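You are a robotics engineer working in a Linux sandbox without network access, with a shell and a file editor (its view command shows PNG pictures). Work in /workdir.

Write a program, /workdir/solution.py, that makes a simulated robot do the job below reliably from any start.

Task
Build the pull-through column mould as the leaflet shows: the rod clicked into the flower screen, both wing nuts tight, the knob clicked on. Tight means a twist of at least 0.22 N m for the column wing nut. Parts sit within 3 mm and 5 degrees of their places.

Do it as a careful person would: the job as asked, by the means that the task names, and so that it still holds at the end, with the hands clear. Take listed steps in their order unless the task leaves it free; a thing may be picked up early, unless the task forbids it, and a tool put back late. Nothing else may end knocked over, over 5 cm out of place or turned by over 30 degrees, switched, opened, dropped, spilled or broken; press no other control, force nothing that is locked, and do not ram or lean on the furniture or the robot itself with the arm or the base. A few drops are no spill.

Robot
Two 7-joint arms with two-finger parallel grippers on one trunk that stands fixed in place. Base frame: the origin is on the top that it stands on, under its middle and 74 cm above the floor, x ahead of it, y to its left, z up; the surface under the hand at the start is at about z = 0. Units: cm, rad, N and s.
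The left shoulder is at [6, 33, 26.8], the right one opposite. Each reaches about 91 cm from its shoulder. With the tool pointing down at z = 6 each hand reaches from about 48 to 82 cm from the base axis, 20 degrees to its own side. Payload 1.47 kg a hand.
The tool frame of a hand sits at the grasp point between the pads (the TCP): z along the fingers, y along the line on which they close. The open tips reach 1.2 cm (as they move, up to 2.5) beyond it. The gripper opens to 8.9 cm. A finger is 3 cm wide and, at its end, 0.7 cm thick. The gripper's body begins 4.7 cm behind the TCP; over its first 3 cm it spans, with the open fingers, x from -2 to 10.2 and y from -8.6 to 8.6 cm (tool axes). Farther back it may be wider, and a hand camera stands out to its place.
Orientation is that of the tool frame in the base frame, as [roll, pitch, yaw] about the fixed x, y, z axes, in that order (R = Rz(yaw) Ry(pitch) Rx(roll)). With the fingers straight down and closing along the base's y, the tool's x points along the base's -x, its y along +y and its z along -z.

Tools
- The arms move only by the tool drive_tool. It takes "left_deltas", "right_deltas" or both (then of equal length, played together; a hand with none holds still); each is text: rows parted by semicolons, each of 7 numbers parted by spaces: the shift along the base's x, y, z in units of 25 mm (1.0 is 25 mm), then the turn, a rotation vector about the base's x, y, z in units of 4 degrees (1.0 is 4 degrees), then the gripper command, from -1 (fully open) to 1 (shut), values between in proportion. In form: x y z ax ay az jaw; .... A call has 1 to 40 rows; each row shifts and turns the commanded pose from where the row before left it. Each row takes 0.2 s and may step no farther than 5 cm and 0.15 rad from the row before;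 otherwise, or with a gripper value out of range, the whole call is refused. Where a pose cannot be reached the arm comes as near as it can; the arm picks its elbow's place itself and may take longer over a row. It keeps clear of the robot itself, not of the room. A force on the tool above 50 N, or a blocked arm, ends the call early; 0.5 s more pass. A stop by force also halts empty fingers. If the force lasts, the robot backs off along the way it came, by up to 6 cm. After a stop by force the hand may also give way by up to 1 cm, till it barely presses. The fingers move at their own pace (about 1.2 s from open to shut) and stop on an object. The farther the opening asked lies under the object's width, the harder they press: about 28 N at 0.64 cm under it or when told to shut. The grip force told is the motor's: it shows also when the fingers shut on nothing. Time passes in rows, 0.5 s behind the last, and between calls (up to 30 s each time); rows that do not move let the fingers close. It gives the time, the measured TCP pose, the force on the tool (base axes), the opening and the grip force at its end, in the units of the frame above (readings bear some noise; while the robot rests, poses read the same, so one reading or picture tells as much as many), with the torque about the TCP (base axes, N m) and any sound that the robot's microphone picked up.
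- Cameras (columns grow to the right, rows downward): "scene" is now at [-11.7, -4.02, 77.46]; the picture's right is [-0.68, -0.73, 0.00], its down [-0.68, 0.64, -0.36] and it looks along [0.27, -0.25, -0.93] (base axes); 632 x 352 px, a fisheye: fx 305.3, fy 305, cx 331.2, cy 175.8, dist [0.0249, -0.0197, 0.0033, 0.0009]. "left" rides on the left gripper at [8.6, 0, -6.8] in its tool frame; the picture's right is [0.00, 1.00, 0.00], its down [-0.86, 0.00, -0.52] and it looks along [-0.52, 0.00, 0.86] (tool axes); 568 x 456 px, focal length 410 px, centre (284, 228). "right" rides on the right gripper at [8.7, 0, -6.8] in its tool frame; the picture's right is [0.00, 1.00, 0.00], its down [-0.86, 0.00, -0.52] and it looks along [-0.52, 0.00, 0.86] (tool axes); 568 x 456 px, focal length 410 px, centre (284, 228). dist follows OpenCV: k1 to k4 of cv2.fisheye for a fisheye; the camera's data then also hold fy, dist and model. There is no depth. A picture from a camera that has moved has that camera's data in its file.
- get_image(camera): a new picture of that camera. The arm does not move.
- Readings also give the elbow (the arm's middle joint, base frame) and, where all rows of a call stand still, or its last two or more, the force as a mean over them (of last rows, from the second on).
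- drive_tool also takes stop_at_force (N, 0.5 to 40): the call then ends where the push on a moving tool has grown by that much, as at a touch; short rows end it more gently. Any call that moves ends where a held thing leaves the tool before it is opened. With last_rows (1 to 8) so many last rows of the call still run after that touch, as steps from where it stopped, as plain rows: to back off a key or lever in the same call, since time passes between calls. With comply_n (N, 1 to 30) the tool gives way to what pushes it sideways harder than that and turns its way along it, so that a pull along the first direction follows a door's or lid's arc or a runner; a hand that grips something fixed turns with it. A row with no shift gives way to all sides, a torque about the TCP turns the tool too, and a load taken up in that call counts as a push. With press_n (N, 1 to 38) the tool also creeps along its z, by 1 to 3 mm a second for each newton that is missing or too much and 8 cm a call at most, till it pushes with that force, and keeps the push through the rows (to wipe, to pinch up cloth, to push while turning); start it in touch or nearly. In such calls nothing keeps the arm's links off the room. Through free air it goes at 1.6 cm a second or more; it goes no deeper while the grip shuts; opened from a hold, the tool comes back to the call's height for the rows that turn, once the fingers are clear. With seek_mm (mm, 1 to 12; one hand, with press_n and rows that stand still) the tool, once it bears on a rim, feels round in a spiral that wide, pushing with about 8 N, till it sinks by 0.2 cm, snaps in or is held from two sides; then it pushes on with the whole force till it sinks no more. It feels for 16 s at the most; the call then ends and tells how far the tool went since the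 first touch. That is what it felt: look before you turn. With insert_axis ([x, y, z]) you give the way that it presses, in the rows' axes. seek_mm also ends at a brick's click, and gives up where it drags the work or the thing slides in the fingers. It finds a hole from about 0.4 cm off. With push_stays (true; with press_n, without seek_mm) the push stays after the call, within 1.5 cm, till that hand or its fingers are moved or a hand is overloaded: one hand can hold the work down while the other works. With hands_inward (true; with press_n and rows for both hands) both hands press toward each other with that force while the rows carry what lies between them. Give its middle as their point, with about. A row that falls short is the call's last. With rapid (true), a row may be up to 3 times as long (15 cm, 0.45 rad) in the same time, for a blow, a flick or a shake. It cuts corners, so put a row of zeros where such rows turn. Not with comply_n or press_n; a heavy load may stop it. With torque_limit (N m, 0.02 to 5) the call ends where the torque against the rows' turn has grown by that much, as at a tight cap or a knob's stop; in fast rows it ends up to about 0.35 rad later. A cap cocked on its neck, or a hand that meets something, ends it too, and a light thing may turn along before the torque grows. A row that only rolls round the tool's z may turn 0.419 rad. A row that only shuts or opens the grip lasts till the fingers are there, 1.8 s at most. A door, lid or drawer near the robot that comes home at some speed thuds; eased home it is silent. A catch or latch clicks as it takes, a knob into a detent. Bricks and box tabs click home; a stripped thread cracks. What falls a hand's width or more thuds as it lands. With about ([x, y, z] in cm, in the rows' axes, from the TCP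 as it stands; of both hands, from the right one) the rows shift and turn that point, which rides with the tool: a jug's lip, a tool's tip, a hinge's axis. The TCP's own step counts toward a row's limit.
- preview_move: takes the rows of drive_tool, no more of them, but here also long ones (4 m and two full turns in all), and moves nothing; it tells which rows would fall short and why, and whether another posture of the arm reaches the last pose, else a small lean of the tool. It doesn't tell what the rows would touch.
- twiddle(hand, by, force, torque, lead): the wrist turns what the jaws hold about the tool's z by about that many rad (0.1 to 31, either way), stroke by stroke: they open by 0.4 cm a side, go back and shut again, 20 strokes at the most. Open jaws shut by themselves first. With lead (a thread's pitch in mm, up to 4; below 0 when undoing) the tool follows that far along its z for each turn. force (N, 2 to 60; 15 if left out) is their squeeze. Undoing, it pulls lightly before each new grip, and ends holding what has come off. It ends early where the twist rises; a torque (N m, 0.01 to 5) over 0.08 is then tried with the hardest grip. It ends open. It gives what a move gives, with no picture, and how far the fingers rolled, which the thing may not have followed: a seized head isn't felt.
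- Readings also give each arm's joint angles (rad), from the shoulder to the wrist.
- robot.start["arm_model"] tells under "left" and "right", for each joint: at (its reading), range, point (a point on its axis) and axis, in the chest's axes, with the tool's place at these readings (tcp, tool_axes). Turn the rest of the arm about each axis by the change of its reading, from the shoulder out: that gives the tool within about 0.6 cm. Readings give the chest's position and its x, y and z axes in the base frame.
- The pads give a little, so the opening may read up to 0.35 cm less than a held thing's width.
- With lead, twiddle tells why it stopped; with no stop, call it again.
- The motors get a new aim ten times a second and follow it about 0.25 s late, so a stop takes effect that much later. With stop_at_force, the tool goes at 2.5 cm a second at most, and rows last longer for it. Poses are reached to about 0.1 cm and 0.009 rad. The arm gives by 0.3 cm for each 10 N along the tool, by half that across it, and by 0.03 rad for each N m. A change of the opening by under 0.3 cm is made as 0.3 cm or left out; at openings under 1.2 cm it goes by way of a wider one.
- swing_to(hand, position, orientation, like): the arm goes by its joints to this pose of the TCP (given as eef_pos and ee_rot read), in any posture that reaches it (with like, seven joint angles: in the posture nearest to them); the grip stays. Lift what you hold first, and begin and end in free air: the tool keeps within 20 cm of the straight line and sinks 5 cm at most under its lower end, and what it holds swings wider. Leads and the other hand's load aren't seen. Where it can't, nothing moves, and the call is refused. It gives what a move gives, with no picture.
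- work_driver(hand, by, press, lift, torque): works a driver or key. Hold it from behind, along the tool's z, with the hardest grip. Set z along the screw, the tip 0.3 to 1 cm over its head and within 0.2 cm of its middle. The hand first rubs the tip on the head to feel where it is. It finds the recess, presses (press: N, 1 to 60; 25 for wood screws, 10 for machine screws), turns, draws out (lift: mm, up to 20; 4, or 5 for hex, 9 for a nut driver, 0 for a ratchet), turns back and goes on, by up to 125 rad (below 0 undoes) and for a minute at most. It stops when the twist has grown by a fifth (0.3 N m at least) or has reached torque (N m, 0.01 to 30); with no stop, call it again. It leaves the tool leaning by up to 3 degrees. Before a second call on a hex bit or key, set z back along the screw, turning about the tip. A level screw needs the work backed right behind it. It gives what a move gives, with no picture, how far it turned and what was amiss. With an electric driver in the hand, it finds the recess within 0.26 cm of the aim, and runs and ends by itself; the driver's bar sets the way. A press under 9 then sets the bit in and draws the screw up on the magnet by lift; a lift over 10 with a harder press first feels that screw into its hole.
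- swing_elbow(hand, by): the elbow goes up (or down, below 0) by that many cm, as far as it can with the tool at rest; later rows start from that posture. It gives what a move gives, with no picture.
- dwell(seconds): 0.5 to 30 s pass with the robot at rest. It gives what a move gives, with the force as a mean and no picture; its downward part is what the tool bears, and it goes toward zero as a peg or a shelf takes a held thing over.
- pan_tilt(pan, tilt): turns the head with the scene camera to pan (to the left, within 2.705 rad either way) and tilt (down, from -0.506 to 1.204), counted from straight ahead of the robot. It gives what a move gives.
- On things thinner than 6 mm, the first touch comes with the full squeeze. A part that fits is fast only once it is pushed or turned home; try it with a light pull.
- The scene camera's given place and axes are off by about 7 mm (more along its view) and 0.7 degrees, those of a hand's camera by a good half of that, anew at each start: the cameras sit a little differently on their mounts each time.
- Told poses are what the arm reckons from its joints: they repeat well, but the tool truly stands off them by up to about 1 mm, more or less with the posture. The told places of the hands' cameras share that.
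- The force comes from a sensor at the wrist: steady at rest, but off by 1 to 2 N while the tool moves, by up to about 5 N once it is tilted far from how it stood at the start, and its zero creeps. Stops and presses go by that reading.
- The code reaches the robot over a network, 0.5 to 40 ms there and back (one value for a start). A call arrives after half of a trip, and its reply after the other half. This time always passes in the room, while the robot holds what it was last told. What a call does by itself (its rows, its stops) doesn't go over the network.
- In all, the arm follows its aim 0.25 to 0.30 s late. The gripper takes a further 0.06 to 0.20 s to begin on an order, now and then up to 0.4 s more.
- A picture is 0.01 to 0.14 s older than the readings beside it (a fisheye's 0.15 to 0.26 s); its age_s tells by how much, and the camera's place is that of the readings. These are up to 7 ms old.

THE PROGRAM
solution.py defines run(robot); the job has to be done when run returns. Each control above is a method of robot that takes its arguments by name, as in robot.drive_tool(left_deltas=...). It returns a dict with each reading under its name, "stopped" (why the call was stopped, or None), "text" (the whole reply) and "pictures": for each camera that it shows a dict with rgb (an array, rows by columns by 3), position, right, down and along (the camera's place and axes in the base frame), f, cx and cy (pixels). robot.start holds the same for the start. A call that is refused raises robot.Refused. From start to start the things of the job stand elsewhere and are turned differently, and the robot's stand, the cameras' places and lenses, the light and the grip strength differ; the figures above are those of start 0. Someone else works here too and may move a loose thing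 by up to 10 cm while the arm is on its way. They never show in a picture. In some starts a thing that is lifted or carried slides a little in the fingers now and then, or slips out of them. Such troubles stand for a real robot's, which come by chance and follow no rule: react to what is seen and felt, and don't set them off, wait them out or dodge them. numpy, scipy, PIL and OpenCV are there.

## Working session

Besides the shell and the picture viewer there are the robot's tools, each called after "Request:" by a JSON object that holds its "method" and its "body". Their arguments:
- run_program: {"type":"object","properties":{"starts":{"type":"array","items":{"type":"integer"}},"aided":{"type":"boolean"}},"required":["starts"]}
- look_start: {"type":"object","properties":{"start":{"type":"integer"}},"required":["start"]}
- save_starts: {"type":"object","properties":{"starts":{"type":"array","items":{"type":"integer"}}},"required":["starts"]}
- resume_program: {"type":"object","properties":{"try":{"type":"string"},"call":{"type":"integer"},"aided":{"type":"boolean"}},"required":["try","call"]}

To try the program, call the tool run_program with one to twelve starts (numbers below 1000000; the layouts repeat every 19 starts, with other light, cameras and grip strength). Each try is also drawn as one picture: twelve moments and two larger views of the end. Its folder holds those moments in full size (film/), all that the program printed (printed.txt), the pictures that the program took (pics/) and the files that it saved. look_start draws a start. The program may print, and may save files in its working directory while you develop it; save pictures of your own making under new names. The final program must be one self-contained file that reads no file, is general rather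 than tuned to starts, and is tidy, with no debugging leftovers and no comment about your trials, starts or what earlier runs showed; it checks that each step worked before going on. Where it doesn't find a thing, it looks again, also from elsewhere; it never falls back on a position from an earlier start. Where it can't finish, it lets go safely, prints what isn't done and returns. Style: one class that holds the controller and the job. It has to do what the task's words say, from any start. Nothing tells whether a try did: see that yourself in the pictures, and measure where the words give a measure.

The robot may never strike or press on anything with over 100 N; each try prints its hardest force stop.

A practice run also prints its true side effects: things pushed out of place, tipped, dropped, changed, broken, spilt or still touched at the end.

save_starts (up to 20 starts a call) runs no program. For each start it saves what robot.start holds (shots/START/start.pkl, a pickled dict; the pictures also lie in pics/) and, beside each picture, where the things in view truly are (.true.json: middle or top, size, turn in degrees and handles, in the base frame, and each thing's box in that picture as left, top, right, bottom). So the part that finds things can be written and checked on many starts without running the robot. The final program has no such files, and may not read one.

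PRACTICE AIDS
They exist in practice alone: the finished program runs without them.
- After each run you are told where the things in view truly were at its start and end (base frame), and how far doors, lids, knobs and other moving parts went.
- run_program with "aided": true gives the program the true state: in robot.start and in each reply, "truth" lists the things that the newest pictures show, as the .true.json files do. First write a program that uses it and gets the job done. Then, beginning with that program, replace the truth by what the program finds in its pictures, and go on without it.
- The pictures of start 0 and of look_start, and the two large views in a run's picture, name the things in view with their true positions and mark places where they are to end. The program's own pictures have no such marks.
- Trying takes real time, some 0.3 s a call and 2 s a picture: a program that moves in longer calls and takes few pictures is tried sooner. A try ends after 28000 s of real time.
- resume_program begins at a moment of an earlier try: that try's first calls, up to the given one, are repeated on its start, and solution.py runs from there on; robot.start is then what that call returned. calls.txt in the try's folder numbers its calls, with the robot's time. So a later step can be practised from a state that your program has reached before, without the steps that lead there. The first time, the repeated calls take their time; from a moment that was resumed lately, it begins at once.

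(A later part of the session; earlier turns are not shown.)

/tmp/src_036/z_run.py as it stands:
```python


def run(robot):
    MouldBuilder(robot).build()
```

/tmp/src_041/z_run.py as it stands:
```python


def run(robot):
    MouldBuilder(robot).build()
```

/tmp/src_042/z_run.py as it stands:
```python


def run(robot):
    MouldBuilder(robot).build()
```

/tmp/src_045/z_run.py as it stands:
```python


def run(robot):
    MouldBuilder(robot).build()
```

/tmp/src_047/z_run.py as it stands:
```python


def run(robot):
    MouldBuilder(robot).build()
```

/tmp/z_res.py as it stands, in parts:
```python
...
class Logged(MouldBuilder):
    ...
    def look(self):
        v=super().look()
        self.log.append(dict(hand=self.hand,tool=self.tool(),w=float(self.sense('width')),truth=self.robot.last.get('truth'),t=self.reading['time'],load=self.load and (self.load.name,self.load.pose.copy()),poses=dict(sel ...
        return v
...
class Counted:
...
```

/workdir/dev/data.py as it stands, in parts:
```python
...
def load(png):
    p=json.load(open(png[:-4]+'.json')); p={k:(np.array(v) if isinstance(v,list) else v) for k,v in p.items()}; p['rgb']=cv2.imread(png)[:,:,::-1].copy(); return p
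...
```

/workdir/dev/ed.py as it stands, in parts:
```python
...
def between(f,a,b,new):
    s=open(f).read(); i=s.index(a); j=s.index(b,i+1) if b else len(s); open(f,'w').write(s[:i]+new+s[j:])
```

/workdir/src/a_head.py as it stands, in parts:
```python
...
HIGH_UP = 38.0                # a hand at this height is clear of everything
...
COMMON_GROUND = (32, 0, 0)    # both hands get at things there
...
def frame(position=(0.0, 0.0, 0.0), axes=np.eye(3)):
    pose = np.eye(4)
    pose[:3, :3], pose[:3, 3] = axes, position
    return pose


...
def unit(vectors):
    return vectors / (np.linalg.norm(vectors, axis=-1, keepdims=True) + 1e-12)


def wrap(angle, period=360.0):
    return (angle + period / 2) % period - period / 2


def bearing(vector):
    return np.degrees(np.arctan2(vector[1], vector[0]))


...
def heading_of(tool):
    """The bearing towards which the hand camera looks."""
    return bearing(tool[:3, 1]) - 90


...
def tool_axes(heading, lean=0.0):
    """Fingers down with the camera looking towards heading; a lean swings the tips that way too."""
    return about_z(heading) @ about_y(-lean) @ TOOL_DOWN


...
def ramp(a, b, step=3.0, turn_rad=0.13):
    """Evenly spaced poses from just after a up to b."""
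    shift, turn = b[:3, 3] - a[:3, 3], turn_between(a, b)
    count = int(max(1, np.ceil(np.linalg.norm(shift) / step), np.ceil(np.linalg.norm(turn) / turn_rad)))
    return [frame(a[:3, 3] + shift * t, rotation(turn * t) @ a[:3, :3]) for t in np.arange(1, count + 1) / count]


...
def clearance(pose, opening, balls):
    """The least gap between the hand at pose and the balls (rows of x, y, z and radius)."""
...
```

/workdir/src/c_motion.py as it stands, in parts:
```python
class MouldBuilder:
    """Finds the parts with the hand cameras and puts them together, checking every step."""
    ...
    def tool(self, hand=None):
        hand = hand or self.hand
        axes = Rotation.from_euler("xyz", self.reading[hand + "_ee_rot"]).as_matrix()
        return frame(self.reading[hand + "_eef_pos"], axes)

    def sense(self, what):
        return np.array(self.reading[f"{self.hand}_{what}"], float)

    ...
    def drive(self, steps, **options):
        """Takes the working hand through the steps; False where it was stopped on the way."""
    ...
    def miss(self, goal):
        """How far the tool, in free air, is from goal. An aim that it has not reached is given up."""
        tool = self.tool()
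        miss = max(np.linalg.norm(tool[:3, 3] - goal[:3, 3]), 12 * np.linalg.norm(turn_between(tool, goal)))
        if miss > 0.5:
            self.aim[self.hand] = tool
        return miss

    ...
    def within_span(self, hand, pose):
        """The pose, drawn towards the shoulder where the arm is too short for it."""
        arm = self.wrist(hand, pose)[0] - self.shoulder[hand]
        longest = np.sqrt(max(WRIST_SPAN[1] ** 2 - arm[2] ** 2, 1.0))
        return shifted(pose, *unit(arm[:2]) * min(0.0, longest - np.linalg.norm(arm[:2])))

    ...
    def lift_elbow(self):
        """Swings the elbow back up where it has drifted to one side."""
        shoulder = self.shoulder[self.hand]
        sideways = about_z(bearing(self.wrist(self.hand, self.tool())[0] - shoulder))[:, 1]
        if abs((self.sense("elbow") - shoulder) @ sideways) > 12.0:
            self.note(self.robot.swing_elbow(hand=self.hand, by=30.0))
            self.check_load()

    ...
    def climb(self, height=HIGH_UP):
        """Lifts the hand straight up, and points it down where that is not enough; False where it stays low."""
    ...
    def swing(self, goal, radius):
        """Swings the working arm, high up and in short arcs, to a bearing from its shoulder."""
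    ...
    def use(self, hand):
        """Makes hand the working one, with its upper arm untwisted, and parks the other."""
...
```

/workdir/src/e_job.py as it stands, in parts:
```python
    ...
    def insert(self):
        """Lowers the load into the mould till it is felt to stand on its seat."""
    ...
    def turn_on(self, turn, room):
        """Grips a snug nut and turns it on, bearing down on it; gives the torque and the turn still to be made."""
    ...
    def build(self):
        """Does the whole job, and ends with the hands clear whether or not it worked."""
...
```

```bash
cd /workdir && cat src/d_vision.py; tail -70 runs/047_start137/calls.txt | cut -c1-260
```

```text
    # ------------------------------------------------------------------ seeing

    def look(self):
        """A view from the working hand's camera, taken at rest."""
        self.rest(1)
        picture = self.robot.get_image(camera=self.hand)["pictures"][self.hand]
        view = make_view(picture, self.mount[self.hand], self.tool(), float(self.sense("width")))
        if self.hand in self.wood:
            balance(view, self.wood[self.hand])
        return view

    def look_down(self, place):
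        """A view of the table from high above a place, or from as near to there as the arm gets."""
        shoulder = self.shoulder[self.hand][:2]
        arm = place - shoulder
        position = (*shoulder + unit(arm) * max(np.linalg.norm(arm), 24.0), 42.5)
        self.travel(self.within_span(self.hand, frame(position, tool_axes(bearing(arm) + 180, -22))), slack=np.inf)
        if not self.load and self.opening[self.hand] < FULL_OPENING:
            self.grip(FULL_OPENING)
        return self.look()

    def circle(self, place):
        """Close views of a place from four sides."""
        hand, views = self.hand, []
        self.grip(FULL_OPENING)
        arm = place - self.shoulder[hand][:2]
        place = self.shoulder[hand][:2] + unit(arm) * max(np.linalg.norm(arm), 20.0)
        for roll, height in ((-135, 24), (-45, 31), (45, 24), (135, 31)):
            pose = frame((*place, height), tool_axes(bearing(arm) + 180 + roll))
            while clearance(self.within_span(hand, pose), FULL_OPENING, self.obstacles()) < 2.5:
                pose = shifted(pose, z=1.0)
            self.travel(self.within_span(hand, pose), slack=np.inf)
            views.append(self.look())
        return views

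    def fit_mount(self, views, base):
        """Fits the camera's true place on the hand, and the base, to views of the base from all sides."""
        mount, covers, marks = self.mount[self.hand], self.others("base"), []
        for view in views:
            seen = best_fit([view], "base", base, [(2, 2, 0, 0, 0, 5)], (0.5, 0.5, 0.5, 1, 1, 1), covers)[0]
            points, across, offsets, clarity = edge_offsets(view, "base", seen, view.covers + covers)
            marks.append((view, carry(inverse(seen), points), project(view, points) + offsets * across, across,
                          clarity * (np.abs(offsets) < 1.5)))
        total, spread = np.zeros(12), np.array([0.4] * 6 + [2, 2, 0, 0, 0, 5])
        for scale in (32, 16, 8, 4, 3, 3, 3, 3):
            rows = []
            for view, local, pixels, across, clarity in marks:
                points = carry(base, local)
                moves = np.c_[-pixel_rates(view, points, view.told @ mount), pixel_rates(view, points, base),
                              pixels - project(view, points)]
                rows.append(np.c_[(moves / across[:, None]).real / scale, clarity * scale ** 2])
            rows = np.vstack(rows)
            change = solve(rows[:, :12], rows[:, 12], rows[:, 13], spread, total)
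            mount[:], base, total = mount @ nudge(change[:6]), base @ nudge(change[6:]), total + change
        return base

    def calibrate(self):
        """Circles over the base to learn how the working hand's camera sits on its mount."""
        hand, views = self.hand, self.circle(self.poses["base"][:2, 3])
        self.wood.setdefault(hand, wood_tone(views))
        for done in range(6):
            self.put("base", self.fit_mount(views, self.poses["base"]))
            share = refine(views, "base", self.poses["base"], np.zeros(6), self.others("base"))[1]
            self.trace("calibrate", "base", share, self.poses["base"])
            if done and share > 0.5:
                self.calibrated.append(hand)
                return
        self.mount[hand][:] = np.eye(4)
        raise RuntimeError(f"the {hand} camera does not make out the base")

    def chart(self, views):
        """Maps the bare table, and gives the wide areas where there is none: the floor and the standing leaflets."""
        self.bare |= table_map(views, [view.bare for view in views], 0.0) > 0
        wide = wide_areas(~self.bare, 57)
        beyond = np.abs(TABLE[..., 0] - 27.5) > 30
        self.off_table = wide | beyond | footprint(np.vstack([self.columns, self.leaflets]))
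        return wide

    def find(self, name, views, tilts=(0,)):
        """Looks for a thing all over the table that the views show; False where it is not there."""
        kind = kind_of(name)
        bodies = self.bodies([name, "rod"] + ["base"] * any(tilts) + self.fitted * (name == "base"))
        taken = self.off_table | footprint(bodies[bodies[:, 2] < 4.0])
        play = np.array((1, 1, 0, 0, 0, 0)) * (0.5 if self.hand in self.calibrated else 1.5)
        found = []
        for tilt in tilts:
            reach = np.array((3.0 if kind == "bar" else 1.5, 1.5, 0, 0, 0, 10 if tilt else LOOKS[kind].turn))
            reach[:2] *= 0.5 if kind == "nut" else 1.0
            for guess in candidates(views, kind, tilt, taken, 8):
                showing = [view for view in views if shows(view, project(view, middle_of(kind, guess)))]
                if showing:
                    pivot = level_pivot(kind, guess)
                    pose = best_fit(showing, kind, guess, [reach], np.minimum(reach, 5) / 3, pivot=pivot)[0]
                    fits = [(view, *best_fit([view], kind, pose, [play], play, pivot=pivot)) for view in showing]
                    scores = [share * colour_contrast(view, kind, fit) for view, fit, share in fits]
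                    found.append((np.mean(scores), pose))
        score, pose = max(found, key=lambda option: option[0], default=(0.0, None))
        self.trace("find", name, score, pose)
        if score > LOOKS[kind].afar:
            self.put(name, pose)
        return score > LOOKS[kind].afar

    def discount(self, views, name):
        """Counts as bare what the views show of the known things, so that only the one that is sought stands out."""
        for view in views:
            for thing in self.others(name):
                view.bare |= morph(silhouette(view, [thing]), cv2.MORPH_DILATE, 3) & coloured(view, thing[0])
            view.bare = morph(view.bare, cv2.MORPH_CLOSE, 1)
            view.bare |= wide_areas(~view.bare, 71) & coloured(view, "paper")
        return views

    def examine(self, name, views):
        """Circles over a part to see how it lies, for it may have tipped over; False where it is something else."""
        kind = kind_of(name)
        place = middle_of(kind, self.poses[name])
        self.use(self.nearest_hand(place))
        views = views + self.discount(self.circle(place[:2]), name)
        pose, share = free_fit(views, kind, self.poses[name], self.others(name))
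        if kind == "rod" and warmth(views, carry(pose, (0, 0, 1))) < warmth(views, carry(pose, (0, 0, 16))):
            pose = turned_over(kind, pose)    # its foot is of brass
        if kind in ("tube", "bar") and pose[2, 2] + 0.2 * pose[:3, 2] @ unit(COMMON_GROUND - place) < 0:
            pose = turned_over(kind, pose)    # either way up will do
        self.poses[name] = settled(kind, pose)
        self.trace("examine", name, share, self.poses[name])
        return share > LOOKS[kind].close

    def seen_at(self, name, pose, views):
        """Whether a part stands in a pose, give or take the play that it has there; where it does, that is noted."""
        kind = kind_of(name)
        plays = {"rod": (0.1, 0.1, 0, 4, 4, 0), "nut": (0.3, 0.3, 0.6, 0, 0, 90)}
        play = np.array(plays.get(kind, (0.3, 0.3, 0, 0, 0, 0)))
        guess = shifted(pose, z=-play[2] / 2)    # a nut may be some way down its thread
        fit, share = best_fit(views, kind, guess, [0.3 * play, play], np.minimum(play, 9) / 3, self.others(name))
        self.trace("check", name, share, fit)
        there = share > (0.28 if kind == "nut" else 0.33) and apart(fit, pose) < 0.4
        if kind in ("plug", "screen"):    # their seats have much the same outlines as they have
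            there &= max(colour_contrast(view, kind, fit) for view in views) > 0.2
        if there:
            self.poses[name] = fit if kind == "nut" or tilt_of(fit) > 1.2 else pose
        return there

    def rod_in_rest(self, views):
        return self.seen_at("rod", shifted(self.poses["rest"], z=ROD_IN_REST), views)

    def on_seat(self, name, views):
        """Whether a part is seen on its seat in the mould."""
        like = self.poses.get("base" if name == "bar" else name, np.eye(4))
        there = self.seen_at(name, upright(*self.seat(name)[:3, 3], bearing(like[:3, 0])), views)
        self.fitted = [other for other in self.fitted if other != name] + [name] * int(there)
        return there

    def search(self, name):
        """Finds a thing from above: round where it was last, then all over the table from new places."""
        fallen = PARTS[kind_of(name)].fallen if name in STEPS else ()
        last = self.poses.get(name, upright(*COMMON_GROUND))
        if fallen and apart(last, self.seat(name)) < 5.0 and self.on_seat(name, self.circle(self.seat(name)[:2, 3])):
            return
        for place in [last[:2, 3], *np.add(SURVEY, (3, -4))]:
            if self.calibrated and not self.load:
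                self.use(self.nearest_hand(place))
            across = about_z(bearing(place - self.shoulder[self.hand][:2]))[:2, 1]
            views = [self.look_down(place + 7.0 * side * across) for side in (-1, 1)]
            self.chart(views)
            if name == "rod" and any(self.check("rest", view) for view in views) and self.rod_in_rest(views):
                return
            if self.find(name, self.discount(views, name), (0, *fallen)):
                if not fallen or self.examine(name, views):
                    return
                self.poses[name] = last
        raise RuntimeError(f"the {name} is nowhere to be seen")

    def survey(self):
        """Looks the table over for the parts, and for whatever else the hands have to keep off."""
        self.use("right")
        views = [self.look_down(np.array(place)) for place in SURVEY]
        self.wood[self.hand] = wood_tone(views)
        for view in views:
            balance(view, self.wood[self.hand])
        self.leaflets = leaflet_balls(self.chart(views))
        if not self.find("base", views):
            self.search("base")
        self.calibrate()
        self.bare[:] = False
        self.leaflets = leaflet_balls(self.chart(views))
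        for name in ("plug", "screen", "knob", "bar", "rest", "tube", "first nut", "second nut"):
            if not self.find(name, views):
                self.search(name)
        self.poses["rod"] = shifted(self.poses["rest"], z=ROD_IN_REST)
        strange = [~view.bare & ~morph(silhouette(view, self.others()), cv2.MORPH_DILATE, 6) for view in views]
        cells = (table_map(views, strange, 1.5) > 0.6) & ~morph(self.off_table, cv2.MORPH_DILATE, 2.0 / CELL)
        cells = morph(morph(cells, cv2.MORPH_OPEN, 1), cv2.MORPH_DILATE, 2)
        self.clutter = np.reshape([(x, y, 1.5, 0.9) for x, y, _ in TABLE[::4, ::4][cells[::4, ::4]]], (-1, 4))

    def others(self, name=None):
        """Kind and pose of every known thing but one."""
        poses = {**self.poses, **({self.load.name: self.tool() @ self.load.pose} if self.load else {})}
        return [(kind_of(other), pose) for other, pose in poses.items() if other != name]

    def put(self, name, pose):
        """Notes where a thing is; what stands on it goes along."""
        if name in self.poses:
            if pose[:2, 0] @ self.poses[name][:2, 0] < 0 and pose[2, 2] > 0.999:
                pose = spun(pose, 180)
            in_rest = name == "rest" and "rod" in self.poses and apart(self.poses["rod"], self.poses["rest"]) < 0.5
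            for rider in self.fitted if name == "base" else ["rod"] * int(in_rest):
                self.poses[rider] = pose @ inverse(self.poses[name]) @ self.poses[rider]
        self.poses[name] = pose

    def check(self, name, view):
        """Measures a thing afresh close to its known pose; False where it is not there."""
        kind, askew = kind_of(name), tilt_of(self.poses[name]) > 0.1
        wide = np.array((1.0, 1.0, 0, 0, 0, 5 if askew else LOOKS[kind].turn / 2))
        reaches = [0.35 * wide, wide] + [3.0 * wide] * (kind == "base")
        pose, share = best_fit([view], kind, self.poses[name], reaches, np.minimum(wide, 9) / 3,
                               self.others(name), level_pivot(kind, self.poses[name]))
        self.trace("check", name, share, pose)
        half_hidden = self.load and alike(pose, self.poses[name], 0.5)
        there = share > LOOKS[kind].close * (0.6 if askew or half_hidden else 1.0)
        if there:
            self.put(name, pose)
        return there

    def locate(self, name):
        """Measures a thing where it stood, else searches for it; False where the hand had to leave for that."""
        view = self.look()
        if name != "rod" or apart(self.poses["rod"], self.poses["rest"]) > 0.5:
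            missing = None if self.check(name, view) else name
        elif self.check("rest", view):
            missing = None if self.rod_in_rest([view]) else "rod"
        else:
            missing = "rest"
        if missing:
            self.search(missing)
        return not missing

    def locate_load(self):
        """Measures how the load sits in the fingers, where it may have slid or turned; gives the view."""
        view = self.look()
        kind, pose = kind_of(self.load.name), self.tool() @ self.load.pose
        turn = 20.0 * (kind == "nut")
        reaches = [(0, 0, slide, 0, 0, 0) for slide in (0.2, 1.0, 3.0)]
        reaches += [(0, 0, 0.4, 0, 3, turn), (0, 0, 1.2, 0, 8, turn)]
        if kind == "rod":
            pose, reaches = slid_rod(view, pose), [(0, 0, 0.4, 0, 1, 0), (0, 0, 1.2, 0, 2.5, 0)]
        pinch = frame(carry(self.tool(), (0, 0, tip_reach(self.load.width) - 0.8)), about_z(heading_of(self.tool())))
        spread = (0.08 * (kind != "rod"), 0.05, 0.3, 0.5, 1.5, LOOKS[kind].turn / 20)
        pose, share = best_fit([view], kind, pose, reaches, spread, pivot=inverse(pose) @ pinch)
        self.trace("held", self.load.name, share, pose)
        if share < 0.7 * LOOKS[kind].close:
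            raise RuntimeError(f"the {self.load.name} has swung out of place in the fingers")
        self.load.pose = inverse(self.tool()) @ pose
        return view

850 1136.3 s swing_to
851 1139.1 s drive_tool
852 1139.8 s drive_tool
853 1141.4 s drive_tool
854 1142.2 s drive_tool
855 1142.2 s get_image
856 1144.5 s drive_tool
857 1145.2 s drive_tool
858 1146.0 s drive_tool
859 1146.0 s get_image
860 1147.4 s drive_tool
861 1151.6 s drive_tool
862 1152.8 s swing_elbow
863 1155.8 s drive_tool
864 1156.5 s drive_tool
865 1156.6 s get_image
866 1160.4 s drive_tool
867 1161.2 s drive_tool
868 1161.9 s drive_tool
869 1162.0 s get_image
870 1165.8 s drive_tool
871 1167.0 s swing_elbow
872 1167.8 s drive_tool
873 1168.6 s drive_tool
874 1168.6 s get_image
875 1172.0 s drive_tool
876 1173.4 s swing_elbow
877 1174.2 s drive_tool
878 1174.2 s get_image
879 1184.0 s drive_tool
880 1187.3 s swing_to
881 1189.1 s swing_to
882 1191.0 s swing_to
883 1193.5 s swing_to
884 1195.2 s swing_to
885 1195.2 s preview_move
886 1197.4 s drive_tool
887 1201.6 s drive_tool
888 1206.2 s drive_tool
889 1210.8 s drive_tool
890 1211.6 s drive_tool
891 1212.3 s drive_tool
892 1212.3 s get_image
893 1213.2 s drive_tool
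894 1214.8 s drive_tool
895 1215.6 s drive_tool
896 1217.3 s drive_tool
897 1218.1 s drive_tool
898 1218.9 s drive_tool
899 1219.7 s drive_tool
900 1220.5 s drive_tool
901 1221.2 s drive_tool
902 1222.0 s drive_tool
903 1222.8 s drive_tool
904 1223.6 s drive_tool
905 1224.3 s drive_tool
906 1225.1 s drive_tool
907 1225.9 s drive_tool
908 1226.7 s drive_tool
909 1227.4 s drive_tool
910 1228.2 s drive_tool
911 1229.0 s drive_tool
912 1229.8 s drive_tool
913 1230.5 s drive_tool
914 1231.3 s drive_tool
915 1232.1 s drive_tool
916 1232.9 s drive_tool
917 1233.7 s drive_tool
918 1234.4 s drive_tool
919 1235.2 s drive_tool
```

View /workdir/runs/047_start137/film.png

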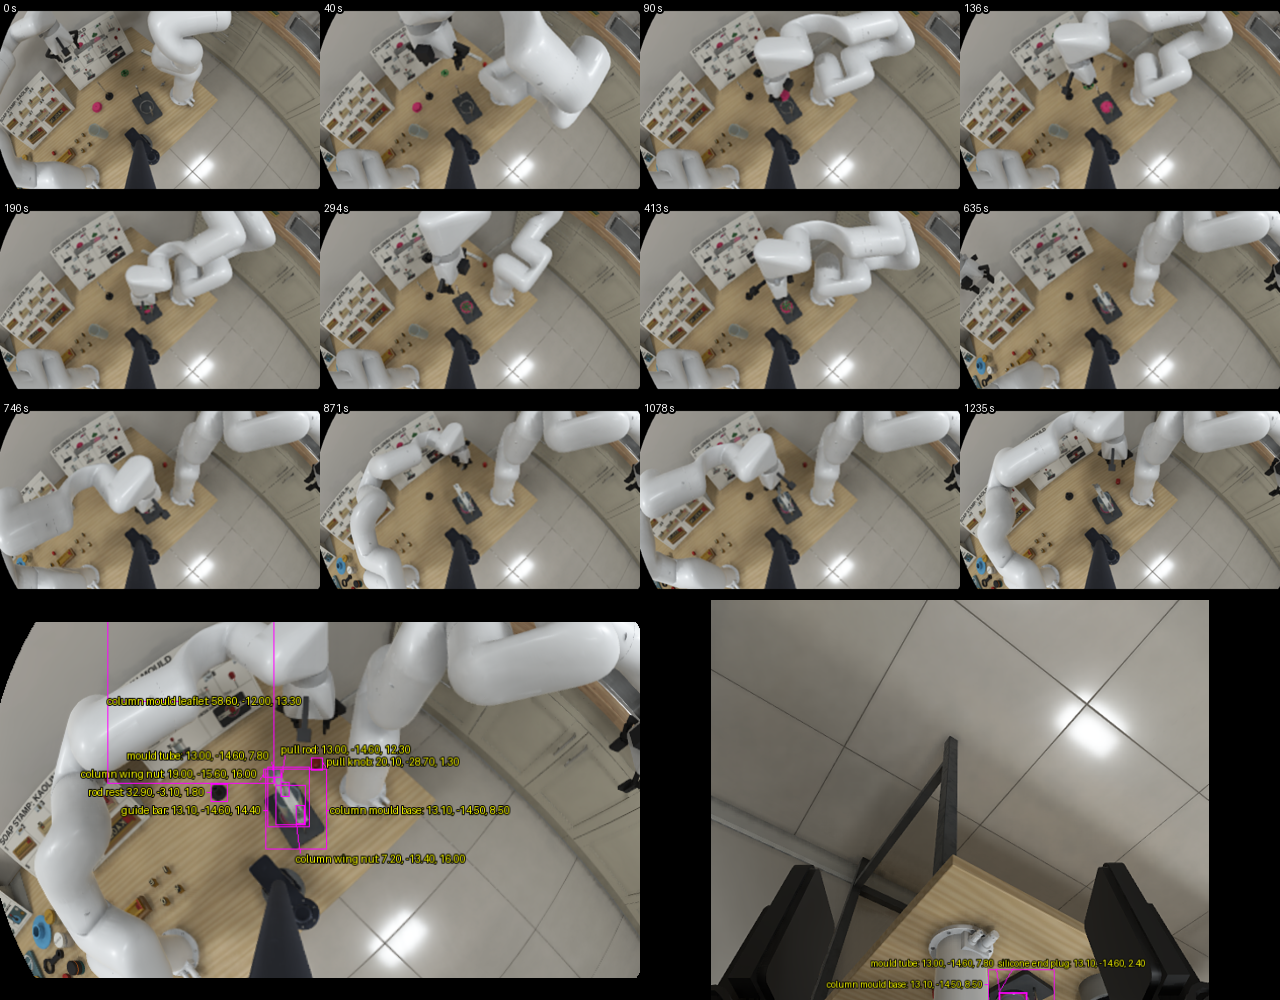

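```bash
cd /workdir && cat dev/final.sh dev/build.sh dev/z_log.py dev/mkres.py; cat dev/ed.py; ls runs/047_start137/pics | tail -5
```

```text
#!/bin/bash
# clean build: trace lines stripped
cd /workdir; cat src/[a-y]_*.py src/z_run.py | grep -v 'self\.trace(' > solution.py; python3 -m py_compile solution.py
#!/bin/bash
cd /workdir; cat src/[a-y]_*.py ${1:-src/z_run.py} > solution.py; python3 -m py_compile solution.py


import pickle, time, traceback
class Logged(MouldBuilder):
    log=[]; steps=[]
    def note(self,r):
        super().note(r); h=self.hand
        self.steps.append(dict(t=r['time'],hand=h,tool=self.tool(),aim=self.aim[h],load=self.load and self.load.name,w=r[h+'_width'],g=r[h+'_gripper_force'],F=r[h+'_force'],T=r[h+'_ft_torque'],q=r[h+'_joint angles'],truth=r.get('truth'),heard=r.get('heard'),stopped=r['stopped'],call=self.robot.calls))
        if r.get('heard') and 'snap' not in r['heard']: print('HEARD',r['heard'],r['time'])
    def trace(self,*a):
        self.steps[-1].setdefault('trace',[]).append(a)
    def look(self):
        v=super().look()
        self.log.append(dict(hand=self.hand,tool=self.tool(),w=float(self.sense('width')),truth=self.robot.last.get('truth'),t=self.reading['time'],load=self.load and (self.load.name,self.load.pose.copy()),poses=dict(self.poses),step=len(self.steps)-1,call=self.robot.calls))
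        return v
    def fit(self,name):
        self.states.append((self.robot.calls,name,pickle.dumps({k:v for k,v in vars(self).items() if k not in('robot','reading','states')})))
        super().fit(name)
class Counted:
    def __init__(s,r): s.r=r; s.calls=0; s.start=r.start; s.Refused=r.Refused
    def __getattr__(s,n):
        def f(**k):
            s.calls+=1; s.last=getattr(s.r,n)(**k); return s.last
        return f
def run(robot):
    m=Logged(Counted(robot)); m.states=[]; t=time.time()
    try: m.build()
    except Exception as e: print(traceback.format_exc()[-400:])
    pickle.dump((m.log,m.steps,m.mount,m.wood,m.states),open('log.pkl','wb')); print('done',len(m.fitted),round(time.time()-t))
# mkres.py RUN STEPNAME bodyfile : builds solution.py that resumes with the state saved before that step
import sys,pickle,base64,zlib,os
sys.path.insert(0,'/workdir')
states=pickle.load(open(f'/workdir/runs/{sys.argv[1]}/log.pkl','rb'))[4]
call,name,blob=[s for s in states if s[1]==sys.argv[2]][0]
log=open('/workdir/dev/z_log.py').read().split('def run(')[0]
open('/tmp/z_res.py','w').write(log+open(sys.argv[3]).read()+f'''
import base64,zlib
def run(robot):
    m=Logged.__new__(Logged); vars(m).update(pickle.loads(zlib.decompress(base64.b64decode({base64.b64encode(zlib.compress(blob))!r}))))
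    m.robot=Counted(robot); m.reading=robot.start; m.states=[]; m.aim={{h:m.tool(h) for h in HANDS}}
    robot.start.setdefault('arm_model',{pickle.load(open("/workdir/shots/0/start.pkl","rb"))["arm_model"]!r})
    try: m.rest(1); body(m)
    except Exception: print(traceback.format_exc()[-600:])
    pickle.dump((m.log,m.steps,m.mount,m.wood,m.states),open('log.pkl','wb'))
''')
os.system('/workdir/dev/build.sh /tmp/z_res.py'); print('call',call)
A='/workdir/src/a_head.py'; S='/workdir/src/b_sight.py'; H='/workdir/src/b_shapes.py'; V='/workdir/src/d_vision.py'; C='/workdir/src/c_motion.py'; J='/workdir/src/e_job.py'
def sub(f,a,b,n=1):
    s=open(f).read(); assert s.count(a)>=1,(f,a)
    if n==1: assert s.count(a)==1,('many',f,a)
    open(f,'w').write(s.replace(a,b))
def between(f,a,b,new):
    s=open(f).read(); i=s.index(a); j=s.index(b,i+1) if b else len(s); open(f,'w').write(s[:i]+new+s[j:])
933_right.png
937_right.json
937_right.png
952_left.json
952_left.png
```

```bash
cd /workdir && cat > solution.py <<'EOF'
def run(robot):
    s=robot.start
    print(s['text'][:1500])
    r=robot.preview_move(left_deltas="0 0 1 0 0 0 0; 0 0 1 0 0 0 0; 0 0 1 0 0 0 0")
    print(r['text'][:600])
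    r=robot.drive_tool(left_deltas="0 0.5 1 0 0 0 0; 0 0.5 1 0 0 0 0; 0 0.5 1 0 0 0 0")
    print(r['text'][:900])
EOF
```

```text
(no output)
```

Request:
{"method": "resume_program", "body": {"try": "047_start137", "call": 897}}

```text
start 137: the program ran to its end; ended at 1219 s after 2 calls; force stops 0; side effects: none; picture: runs/048_start137/film.png
truly, at the start (base frame, cm): column mould base middle [13.1, -14.5, 8.5], turned 170.0 degrees; silicone end plug middle [32.7, 6.2, 1.0], turned -44.0 degrees; flower screen middle [38.8, -18.8, 1.1], turned -66.0 degrees; mould tube middle [18.0, 12.1, 6.0], turned 114.0 degrees; guide bar middle [37.3, -38.6, 0.6], turned -165.0 degrees; pull rod middle [32.9, -3.1, 9.0], turned -114.0 degrees; column wing nut middle [33.1, -28.3, 1.0], turned 115.0 degrees; column mould leaflet middle [58.6, -12.0, 13.3], turned -92.0 degrees; rod rest middle [32.9, -3.1, 1.8], turned -114.0 degrees; letter i block middle [24.8, 21.5, 1.2], turned -90.0 degrees
truly, at the end (base frame, cm): column mould base middle [13.1, -14.5, 8.5], turned 170.0 degrees; silicone end plug middle [13.1, -14.6, 2.4], turned -83.0 degrees; flower screen middle [13.0, -14.6, 4.2], turned 52.0 degrees; mould tube middle [13.0, -14.6, 7.8], turned 23.0 degrees; guide bar middle [13.1, -14.6, 14.4], turned 170.0 degrees; pull rod middle [13.0, -14.6, 12.3], turned -94.0 degrees; pull knob middle [20.1, -28.7, 1.3], turned -138.0 degrees; column wing nut middle [19.0, -15.6, 16.0], turned 39.0 degrees; column wing nut middle [7.2, -13.4, 16.0], turned 156.0 degrees; rod rest middle [32.9, -3.1, 1.8], turned -114.0 degrees; column mould leaflet middle [58.6, -12.0, 13.3], turned -92.0 degrees
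time: 1218.1
left_eef_pos: [19.8, -28.42, 21.01]
left_ee_rot: [3.14, -0.035, 2.321]
left_force: [-0.1, -0.1, 0.5]
left_ft_torque: [0.02, -0.01, 0.01]
left_width: 5.08
left_gripper_force: 0.0
left_joint angles: [0.967, 0.679, 0.588, 1.23, -0.346, 1.363, -2.433]
left_elbow: [15.99, 13.4, 46.79]
left hand out of reach, approached as far as the arm can: row 1 (row 1: the arm would meet the other arm; short by 2.8 cm and 0.0 rad)
right_eef_pos: [-36.52, -62.9, 37.99]
right_ee_rot: [-3.14, 0.003, -2.529]
right_force: [-0.1, -0.1, 0.1]
right_ft_torque: [0.03, 0.01, -0.01]
right_width: 8.88
right_gripper_force: 0.0
right_joint angles: [-2.471, 0.176, -0.068, 1.389, 0.014, 1.581, -0.009]
right_elbow: [-2.3, -39.1, 54.69]
left joints allow a turn about the tool's z of: [0.0, -0.524]
chest position: [0.02, -0.01, 26.79]
chest axes: [[1.0, 0.0, 0.0], [0.0, 1.0, 0.0], [0.0, 0.0, 1.0]]
head pan, tilt: [-0.756, 1.201]
left hand would fall short: row 1, 2, 3 (row 1: the arm would meet the other arm; short by 2.5 cm and 0.0 rad; another posture of the arm reaches the last pose)
time: 1219.3
left_eef_pos: [19.77, -24.64, 28.58]
left_ee_rot: [-3.14, -0.035, 2.319]
left_force: [0.1, 0.2, 0.9]
left_ft_torque: [-0.03, 0.01, 0.01]
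left_width: 4.47
left_gripper_force: 0.1
left_joint angles: [0.89, 0.515, 0.634, 1.271, -0.276, 1.475, -2.47]
left_elbow: [15.01, 16.99, 50.19]
right_eef_pos: [-36.52, -62.9, 37.99]
right_ee_rot: [-3.14, 0.003, -2.529]
right_force: [-0.3, -0.3, -0.1]
right_ft_torque: [0.05, -0.03, -0.01]
right_width: 8.88
right_gripper_force: 0.1
right_joint angles: [-2.471, 0.176, -0.068, 1.388, 0.014, 1.581, -0.009]
right_elbow: [-2.3, -39.1, 54.69]
left joints allow a turn about the tool's z of: [0.698, -1.396]
chest position: [0.02, -0.01, 26.79]
chest axes: [[1.0, 0.0, 0.0], [0.0, 1.0, 0.0], [0.0, 0.0, 1.0]]
head pan, tilt: [-0.756, 1.201]
```

```bash
cd /workdir && cat > solution.py <<'EOF'
def run(robot):
    s=robot.start
    print(s['text'][:700], s['stopped'])
EOF
```

```text
(no output)
```

Request:
{"method": "resume_program", "body": {"try": "047_start137", "call": 894}}

```text
start 137: the program ran to its end; ended at 1215 s after 0 calls; force stops 0; side effects: none; picture: runs/049_start137/film.png
truly, at the start (base frame, cm): column mould base middle [13.1, -14.5, 8.5], turned 170.0 degrees; silicone end plug middle [32.7, 6.2, 1.0], turned -44.0 degrees; flower screen middle [38.8, -18.8, 1.1], turned -66.0 degrees; mould tube middle [18.0, 12.1, 6.0], turned 114.0 degrees; guide bar middle [37.3, -38.6, 0.6], turned -165.0 degrees; pull rod middle [32.9, -3.1, 9.0], turned -114.0 degrees; column wing nut middle [33.1, -28.3, 1.0], turned 115.0 degrees; column mould leaflet middle [58.6, -12.0, 13.3], turned -92.0 degrees; rod rest middle [32.9, -3.1, 1.8], turned -114.0 degrees; letter i block middle [24.8, 21.5, 1.2], turned -90.0 degrees
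truly, at the end (base frame, cm): column mould base middle [13.1, -14.5, 8.5], turned 170.0 degrees; silicone end plug middle [13.1, -14.6, 2.4], turned -83.0 degrees; flower screen middle [13.0, -14.6, 4.2], turned 52.0 degrees; mould tube middle [13.0, -14.6, 7.8], turned 23.0 degrees; guide bar middle [13.1, -14.6, 14.4], turned 170.0 degrees; pull rod middle [13.0, -14.6, 12.3], turned -94.0 degrees; pull knob middle [20.1, -28.7, 1.3], turned -138.0 degrees; column wing nut middle [19.0, -15.6, 16.0], turned 39.0 degrees; column wing nut middle [7.2, -13.4, 16.0], turned 156.0 degrees; rod rest middle [32.9, -3.1, 1.8], turned -114.0 degrees; column mould leaflet middle [58.6, -12.0, 13.3], turned -92.0 degrees
time: 1214.8
left_eef_pos: [19.72, -28.44, 4.3]
left_ee_rot: [3.14, -0.035, 2.321]
left_force: [0.0, -0.1, 0.6]
left_ft_torque: [0.02, -0.01, 0.01]
left_width: 5.08
left_gripper_force: 0.0
left_joint angles: [0.977, 0.85, 0.508, 1.436, -0.429, 1.0, -2.379]
left_elbow: [17.89, 10.8, 42.69]
left hand out of reach, approached as far as the arm can: row 5 (row 5: the arm would meet the robot's body; short by 0.5 cm and 0.0 rad)
right_eef_pos: [-36.52, -62.9, 37.99]
right_ee_rot: [-3.14, 0.003, -2.529]
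right_force: [-0.1, -0.3, 0.1]
right_ft_torque: [0.06, -0.01, -0.01]
right_width: 8.88
right_gripper_force: 0.0
right_joint angles: [-2.471, 0.176, -0.066, 1.389, 0.014, 1.581, -0.009]
right_elbow: None
```

View /workdir/runs/047_start137/pics/952_left.png

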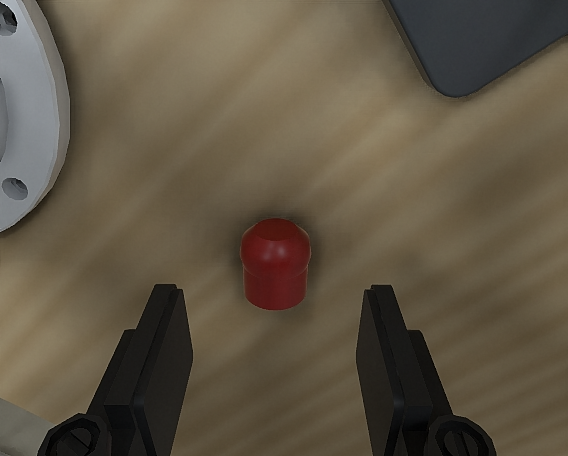

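```bash
cd /workdir && dev/final.sh && cat > /tmp/t60.py <<'EOF'
import sys,pickle; sys.path.insert(0,'/workdir')
from solution import *
class R: 
    start=pickle.load(open('/workdir/shots/0/start.pkl','rb')); Refused=KeyError
m=MouldBuilder(R)
ax=Rotation.from_euler('xyz',[3.14,-0.035,2.321]).as_matrix()
for z in (2,4.3,10,21,24,30,38):
    p=frame((19.75,-28.44,z),ax)
    print(z,[round(clearance(p,5.08,m.columns[i*8:(i+1)*8]),2) for i in range(3)])
print(m.shoulder, heading_of(p))
EOF
python3 /tmp/t60.py
```

```text
2 [5.0, np.float64(1.62), 5.0]
4.3 [5.0, np.float64(1.59), 5.0]
10 [5.0, np.float64(1.62), 5.0]
21 [5.0, np.float64(1.64), 5.0]
24 [5.0, np.float64(1.58), 5.0]
30 [5.0, np.float64(3.7), 5.0]
38 [5.0, 5.0, 5.0]
{'right': array([  5.99, -33.  ,  26.79]), 'left': array([ 5.99, 33.  , 26.79])} -47.019688932310764
```

```bash
cd /workdir && python3 - <<'EOF'
import sys; sys.path.insert(0,'dev')
from ed import *
between(C,'    def climb(','    def swing(','''    def climb(self, height=HIGH_UP):
        """Lifts the hand straight up, else pointed down and away from the robot itself; False where it stays low."""
        down = tool_axes(heading_of(self.tool()))
        for axes, aside in ((self.aim[self.hand][:3, :3], 0.0), (down, 0.0), (down, 5.0), (down, 10.0)):
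            start = self.aim[self.hand]
            if start[2, 3] < height:
                goal = frame((*start[:2, 3] + aside * unit(COMMON_GROUND[:2] - start[:2, 3]), height), axes)
                steps = [self.within_span(self.hand, pose) for pose in ramp(start, goal)]
                self.drive(steps)
                self.miss(steps[-1])
                self.lift_elbow()
            if self.tool()[2, 3] > height - 4.0:
                return True
        return False

''')
import pickle
open('/tmp/z_t.py','w').write(f'''

def run(robot):
    robot.start.setdefault('arm_model',{pickle.load(open("/workdir/shots/0/start.pkl","rb"))["arm_model"]!r})
    m=MouldBuilder(robot); m.opening['left']=5.08
    print(m.climb(), m.tool()[:3,3]); m.use('right'); print(m.tool('left')[:3,3], m.tool()[:3,3])
''')
EOF
dev/build.sh /tmp/z_t.py; cat runs/047_start139/printed.txt; cat dev/t55.py
```

```text
The mould is built.
# strokes of tighten: t55.py [-v] RUNPREFIXES
from v1 import *
v='-v' in sys.argv
for r in sorted(sum([glob.glob(f'/workdir/runs/{p}*') for p in sys.argv[1:]],[])):
    r=r.split('/')[-1]
    steps=pickle.load(open(f'/workdir/runs/{r}/log.pkl','rb'))[1]; out=[]
    for e in [i for i,s in enumerate(steps) for t in s.get('trace',[]) if t[0]=='tight']:
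        b=max(i for i in range(e) if steps[i]['w']>4); xy=steps[e]['tool'][:2,3]
        B=lambda s:[o for o in s['truth'] if o['name']==TRUE['base']][0]['yaw']
        yaw=lambda s:min((o for o in s['truth'] if o['name']==TRUE['nut']),key=lambda o:np.linalg.norm(o['centre'][:2]-xy))['yaw']-B(s)
        g=[i for i,s in enumerate(steps[:b]) for t in s.get('trace',[]) if t[0]=='gap'][-1]; y0=yaw(steps[g])
        if not out or g!=lg: out.append('|')
        lg=g
        out.append(f"{wrap(y0-yaw(steps[e])):.0f}:{[t for t in steps[e]['trace'] if t[0]=='tight'][0][2]:.2f}(b{wrap(B(steps[b])-B(steps[e])):.0f})")
        if v:
            print(r,steps[b]['t'])
            for i in range(b+1,e+1):
                s=steps[i]
                if not np.allclose(s['aim'],steps[i+1]['aim']) and s['T'][2]>0.2: print(f"  {wrap(y0-yaw(s)):.0f} b{wrap(B(steps[b])-B(s)):.0f}",np.round(s['T'],2),np.round(s['F']),s['w'],s['tool'][2,3].round(2))
    print(r,*out)
```

Request:
{"method": "resume_program", "body": {"try": "047_start137", "call": 897}}

```text
start 137: the program ran to its end; ended at 1236 s after 10 calls; force stops 0; side effects: none; picture: runs/050_start137/film.png
truly, at the start (base frame, cm): column mould base middle [13.1, -14.5, 8.5], turned 170.0 degrees; silicone end plug middle [32.7, 6.2, 1.0], turned -44.0 degrees; flower screen middle [38.8, -18.8, 1.1], turned -66.0 degrees; mould tube middle [18.0, 12.1, 6.0], turned 114.0 degrees; guide bar middle [37.3, -38.6, 0.6], turned -165.0 degrees; pull rod middle [32.9, -3.1, 9.0], turned -114.0 degrees; column wing nut middle [33.1, -28.3, 1.0], turned 115.0 degrees; column mould leaflet middle [58.6, -12.0, 13.3], turned -92.0 degrees; rod rest middle [32.9, -3.1, 1.8], turned -114.0 degrees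; letter i block middle [24.8, 21.5, 1.2], turned -90.0 degrees
truly, at the end (base frame, cm): column mould base middle [13.1, -14.5, 8.5], turned 170.0 degrees; silicone end plug middle [13.1, -14.6, 2.4], turned -83.0 degrees; flower screen middle [13.0, -14.6, 4.2], turned 52.0 degrees; mould tube middle [13.0, -14.6, 7.8], turned 23.0 degrees; guide bar middle [13.1, -14.6, 14.4], turned 170.0 degrees; pull rod middle [13.0, -14.6, 12.3], turned -94.0 degrees; pull knob middle [20.1, -28.7, 1.3], turned -138.0 degrees; column wing nut middle [19.0, -15.6, 16.0], turned 39.0 degrees; column wing nut middle [7.2, -13.4, 16.0], turned 156.0 degrees; column mould leaflet middle [58.6, -12.0, 13.3], turned -92.0 degrees; rod rest middle [32.9, -3.1, 1.8], turned -114.0 degrees; blender stand base middle [31.8, 99.8, 1.5], turned -90.0 degrees
True [ 21.75 -23.78  38.09]
[15.12 84.16 37.98] [ 39.27 -14.56  37.99]
```

View /workdir/runs/047_start139/film.png

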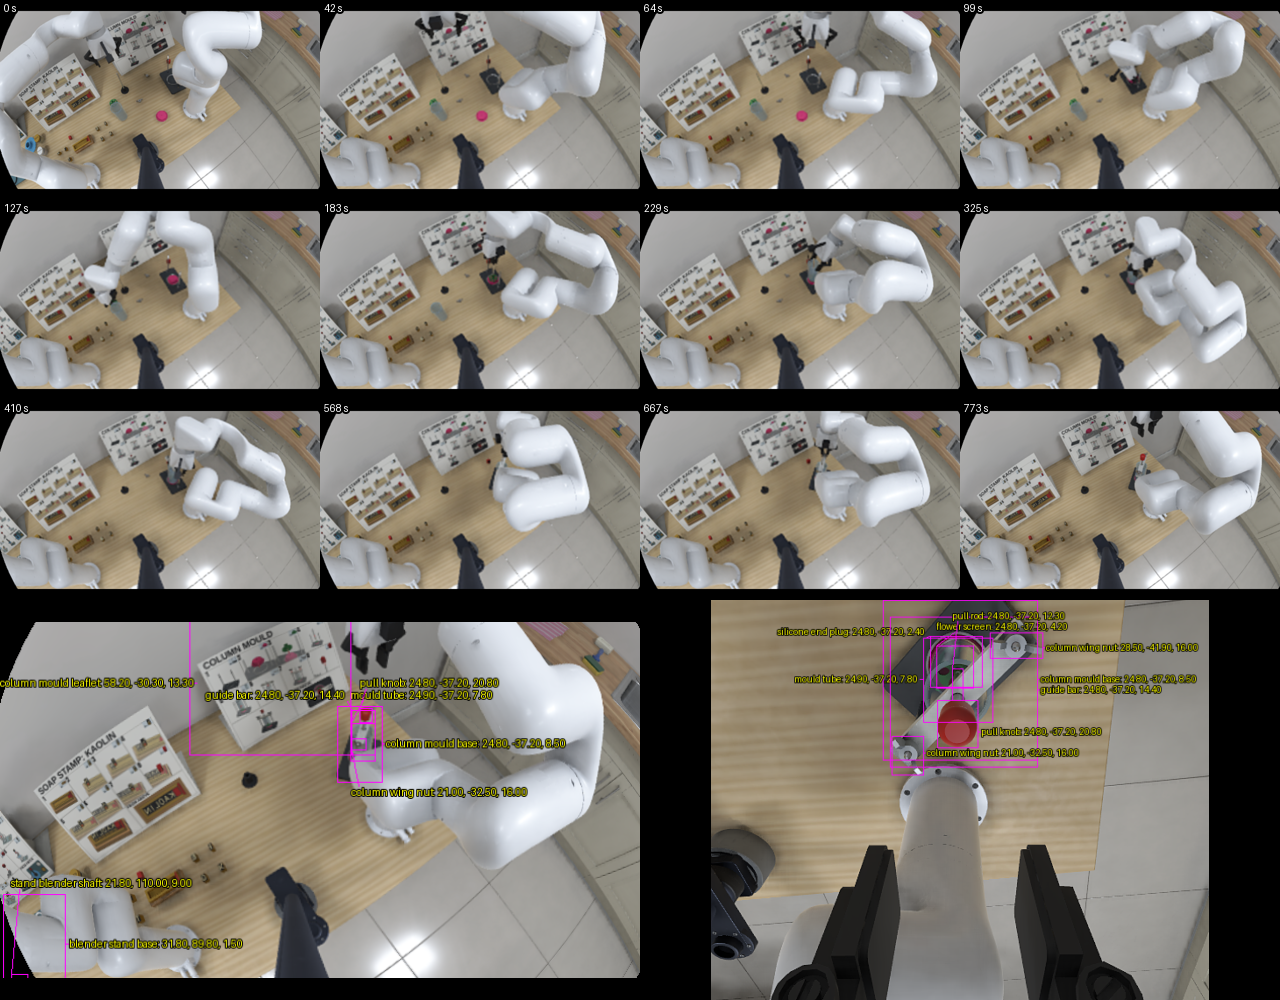

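```bash
cd /workdir && awk '$2>330 && $2<640 {printf "%s:%.1f%s ", $1, $2-p, ($4=="drive_tool"?"":"("$4")"); } {p=$2}' runs/047_start139/calls.txt | fold -w 200; python3 dev/t55.py 046 2>&1 | tail -12
```

```text
283:4.3 284:3.2 285:4.1 286:3.2 287:4.1 288:3.5 289:4.4 290:4.7 291:4.2 292:3.1 293:4.4 294:3.1 295:3.9 296:4.4 297:3.9 298:3.4 299:4.1 300:3.6 301:4.4 302:3.5 303:4.2 304:3.5 305:3.9 306:3.5 307:6.4 
308:0.7 309:0.7 310:0.8 311:0.7 312:0.8 313:0.9 314:1.0 315:0.9 316:1.6 317:0.7 318:0.9 319:1.0 320:0.7 321:1.0 322:0.9 323:0.7 324:1.0 325:0.9 326:0.8 327:0.9 328:0.9 329:0.8 330:0.9 331:1.0 332:0.7 
333:1.0 334:0.9 335:0.7 336:1.0 337:0.9 338:0.8 339:0.9 340:1.0 341:0.7 342:0.9 343:1.0 344:0.8 345:0.9 346:1.0 347:0.8 348:1.0 349:0.9 350:0.8 351:0.9 352:0.9 353:0.8 354:0.9 355:1.0 356:0.7 357:1.0 
358:0.9 359:0.7 360:1.0 361:0.9 362:0.8 363:0.9 364:0.9 365:0.8 366:0.9 367:1.0 368:0.7 369:0.9 370:1.0 371:0.7 372:1.0 373:0.9 374:0.8 375:0.9 376:0.9 377:0.8 378:0.9 379:1.0 380:0.7 381:0.9 382:1.0 
383:0.9 384:2.2 385:0.9 386:0.8 387:0.0(get_image) 388:3.9 389:1.3 390:0.8 391:0.0(get_image) 392:3.2 393:0.7 394:0.0(get_image) 395:3.5 396:1.5 397:0.7 398:0.0(get_image) 399:1.6 400:0.8 401:0.0(get_
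image) 402:1.2(preview_move) 403:0.0(preview_move) 404:1.5 405:2.4 406:3.5 407:0.8 408:0.0(get_image) 409:0.8 410:1.5 411:0.8 412:0.7 413:0.0(get_image) 414:1.5 415:1.5 416:0.8 417:0.0(get_image) 418:
0.1(preview_move) 419:3.5 420:0.7 421:0.8 422:0.0(get_image) 423:1.2 424:0.7 425:0.7 426:0.0(get_image) 427:1.1 428:0.8 429:0.7 430:0.7 431:0.8 432:2.9 433:1.1 434:1.0 435:0.7 436:0.0(get_image) 437:0
.2(preview_move) 438:1.1 439:1.4 440:0.7 441:0.0(get_image) 442:2.1 443:0.8 444:1.1 445:1.9 446:4.2 447:3.9 448:4.2 449:3.5 450:4.4 451:3.1 452:3.9 453:4.0 454:4.1 455:3.5 456:4.4 457:3.1 458:4.2 459:
3.1 460:4.2 461:3.1 462:3.9 463:4.0 464:4.3 465:3.2 046_start124 | 79:0.94(b4) | 79:0.97(b1)
046_start125 | 77:0.92(b1) | 75:0.93(b5)
046_start126 | 82:0.95(b3) | 80:0.96(b2)
046_start127 | 77:1.01(b0) | 71:0.80(b12)
046_start128 | 75:1.02(b2) | 76:0.93(b1)
046_start129 | 75:0.90(b7) | 78:0.98(b1)
046_start130 | 82:0.98(b1) | 76:0.96(b3)
046_start131 | 79:0.91(b1) | 79:0.95(b1)
046_start132 | 77:0.99(b1) | 75:0.81(b8)
046_start133 | 80:0.98(b0) | 78:0.93(b2)
046_start134 | 79:0.95(b3) | 81:0.96(b2)
046_start135 | 78:0.96(b2) | 77:0.97(b0)
```

```bash
cd /workdir && cat > dev/mkraw.py <<'EOF'
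# mkraw.py HAND bodyfile : resume without saved state
import sys,pickle,os
log=open('/workdir/dev/z_log.py').read().split('def run(')[0]
open('/tmp/z_res.py','w').write(log+open(sys.argv[2]).read()+f'''
def run(robot):
    robot.start.setdefault('arm_model',{pickle.load(open("/workdir/shots/0/start.pkl","rb"))["arm_model"]!r})
    m=Logged(Counted(robot)); m.states=[]; m.hand={sys.argv[1]!r}; m.opening[m.hand]=float(m.sense('width'))
    try: body(m)
    except Exception: print(traceback.format_exc()[-600:])
    pickle.dump((m.log,m.steps,m.mount,m.wood,m.states),open('log.pkl','wb'))
''')
os.system('/workdir/dev/build.sh /tmp/z_res.py')
EOF
cat > /tmp/b1.py <<'EOF'
def body(m):
    m.look()
    print(m.turn_on(177,200))
    xy=m.tool()[:2,3]
    for s,n in zip(m.steps,m.steps[1:]):
        if not np.allclose(s['aim'],n['aim']) and s['truth']:
            B=[o for o in s['truth'] if o['name']=='column mould base'][0]
            N=min((o for o in s['truth'] if o['name']=='column wing nut'),key=lambda o:np.linalg.norm(o['centre'][:2]-xy))
            print(round(bearing(s['tool'][:3,0])),'nut',round(wrap(N['yaw']-B['yaw'])),'base',round(B['yaw']),np.round(s['T'],2),np.round(s['F']),s['w'],s['g'],s['tool'][:3,3].round(2))
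EOF
python3 dev/mkraw.py right /tmp/b1.py
```

```text
(no output)
```

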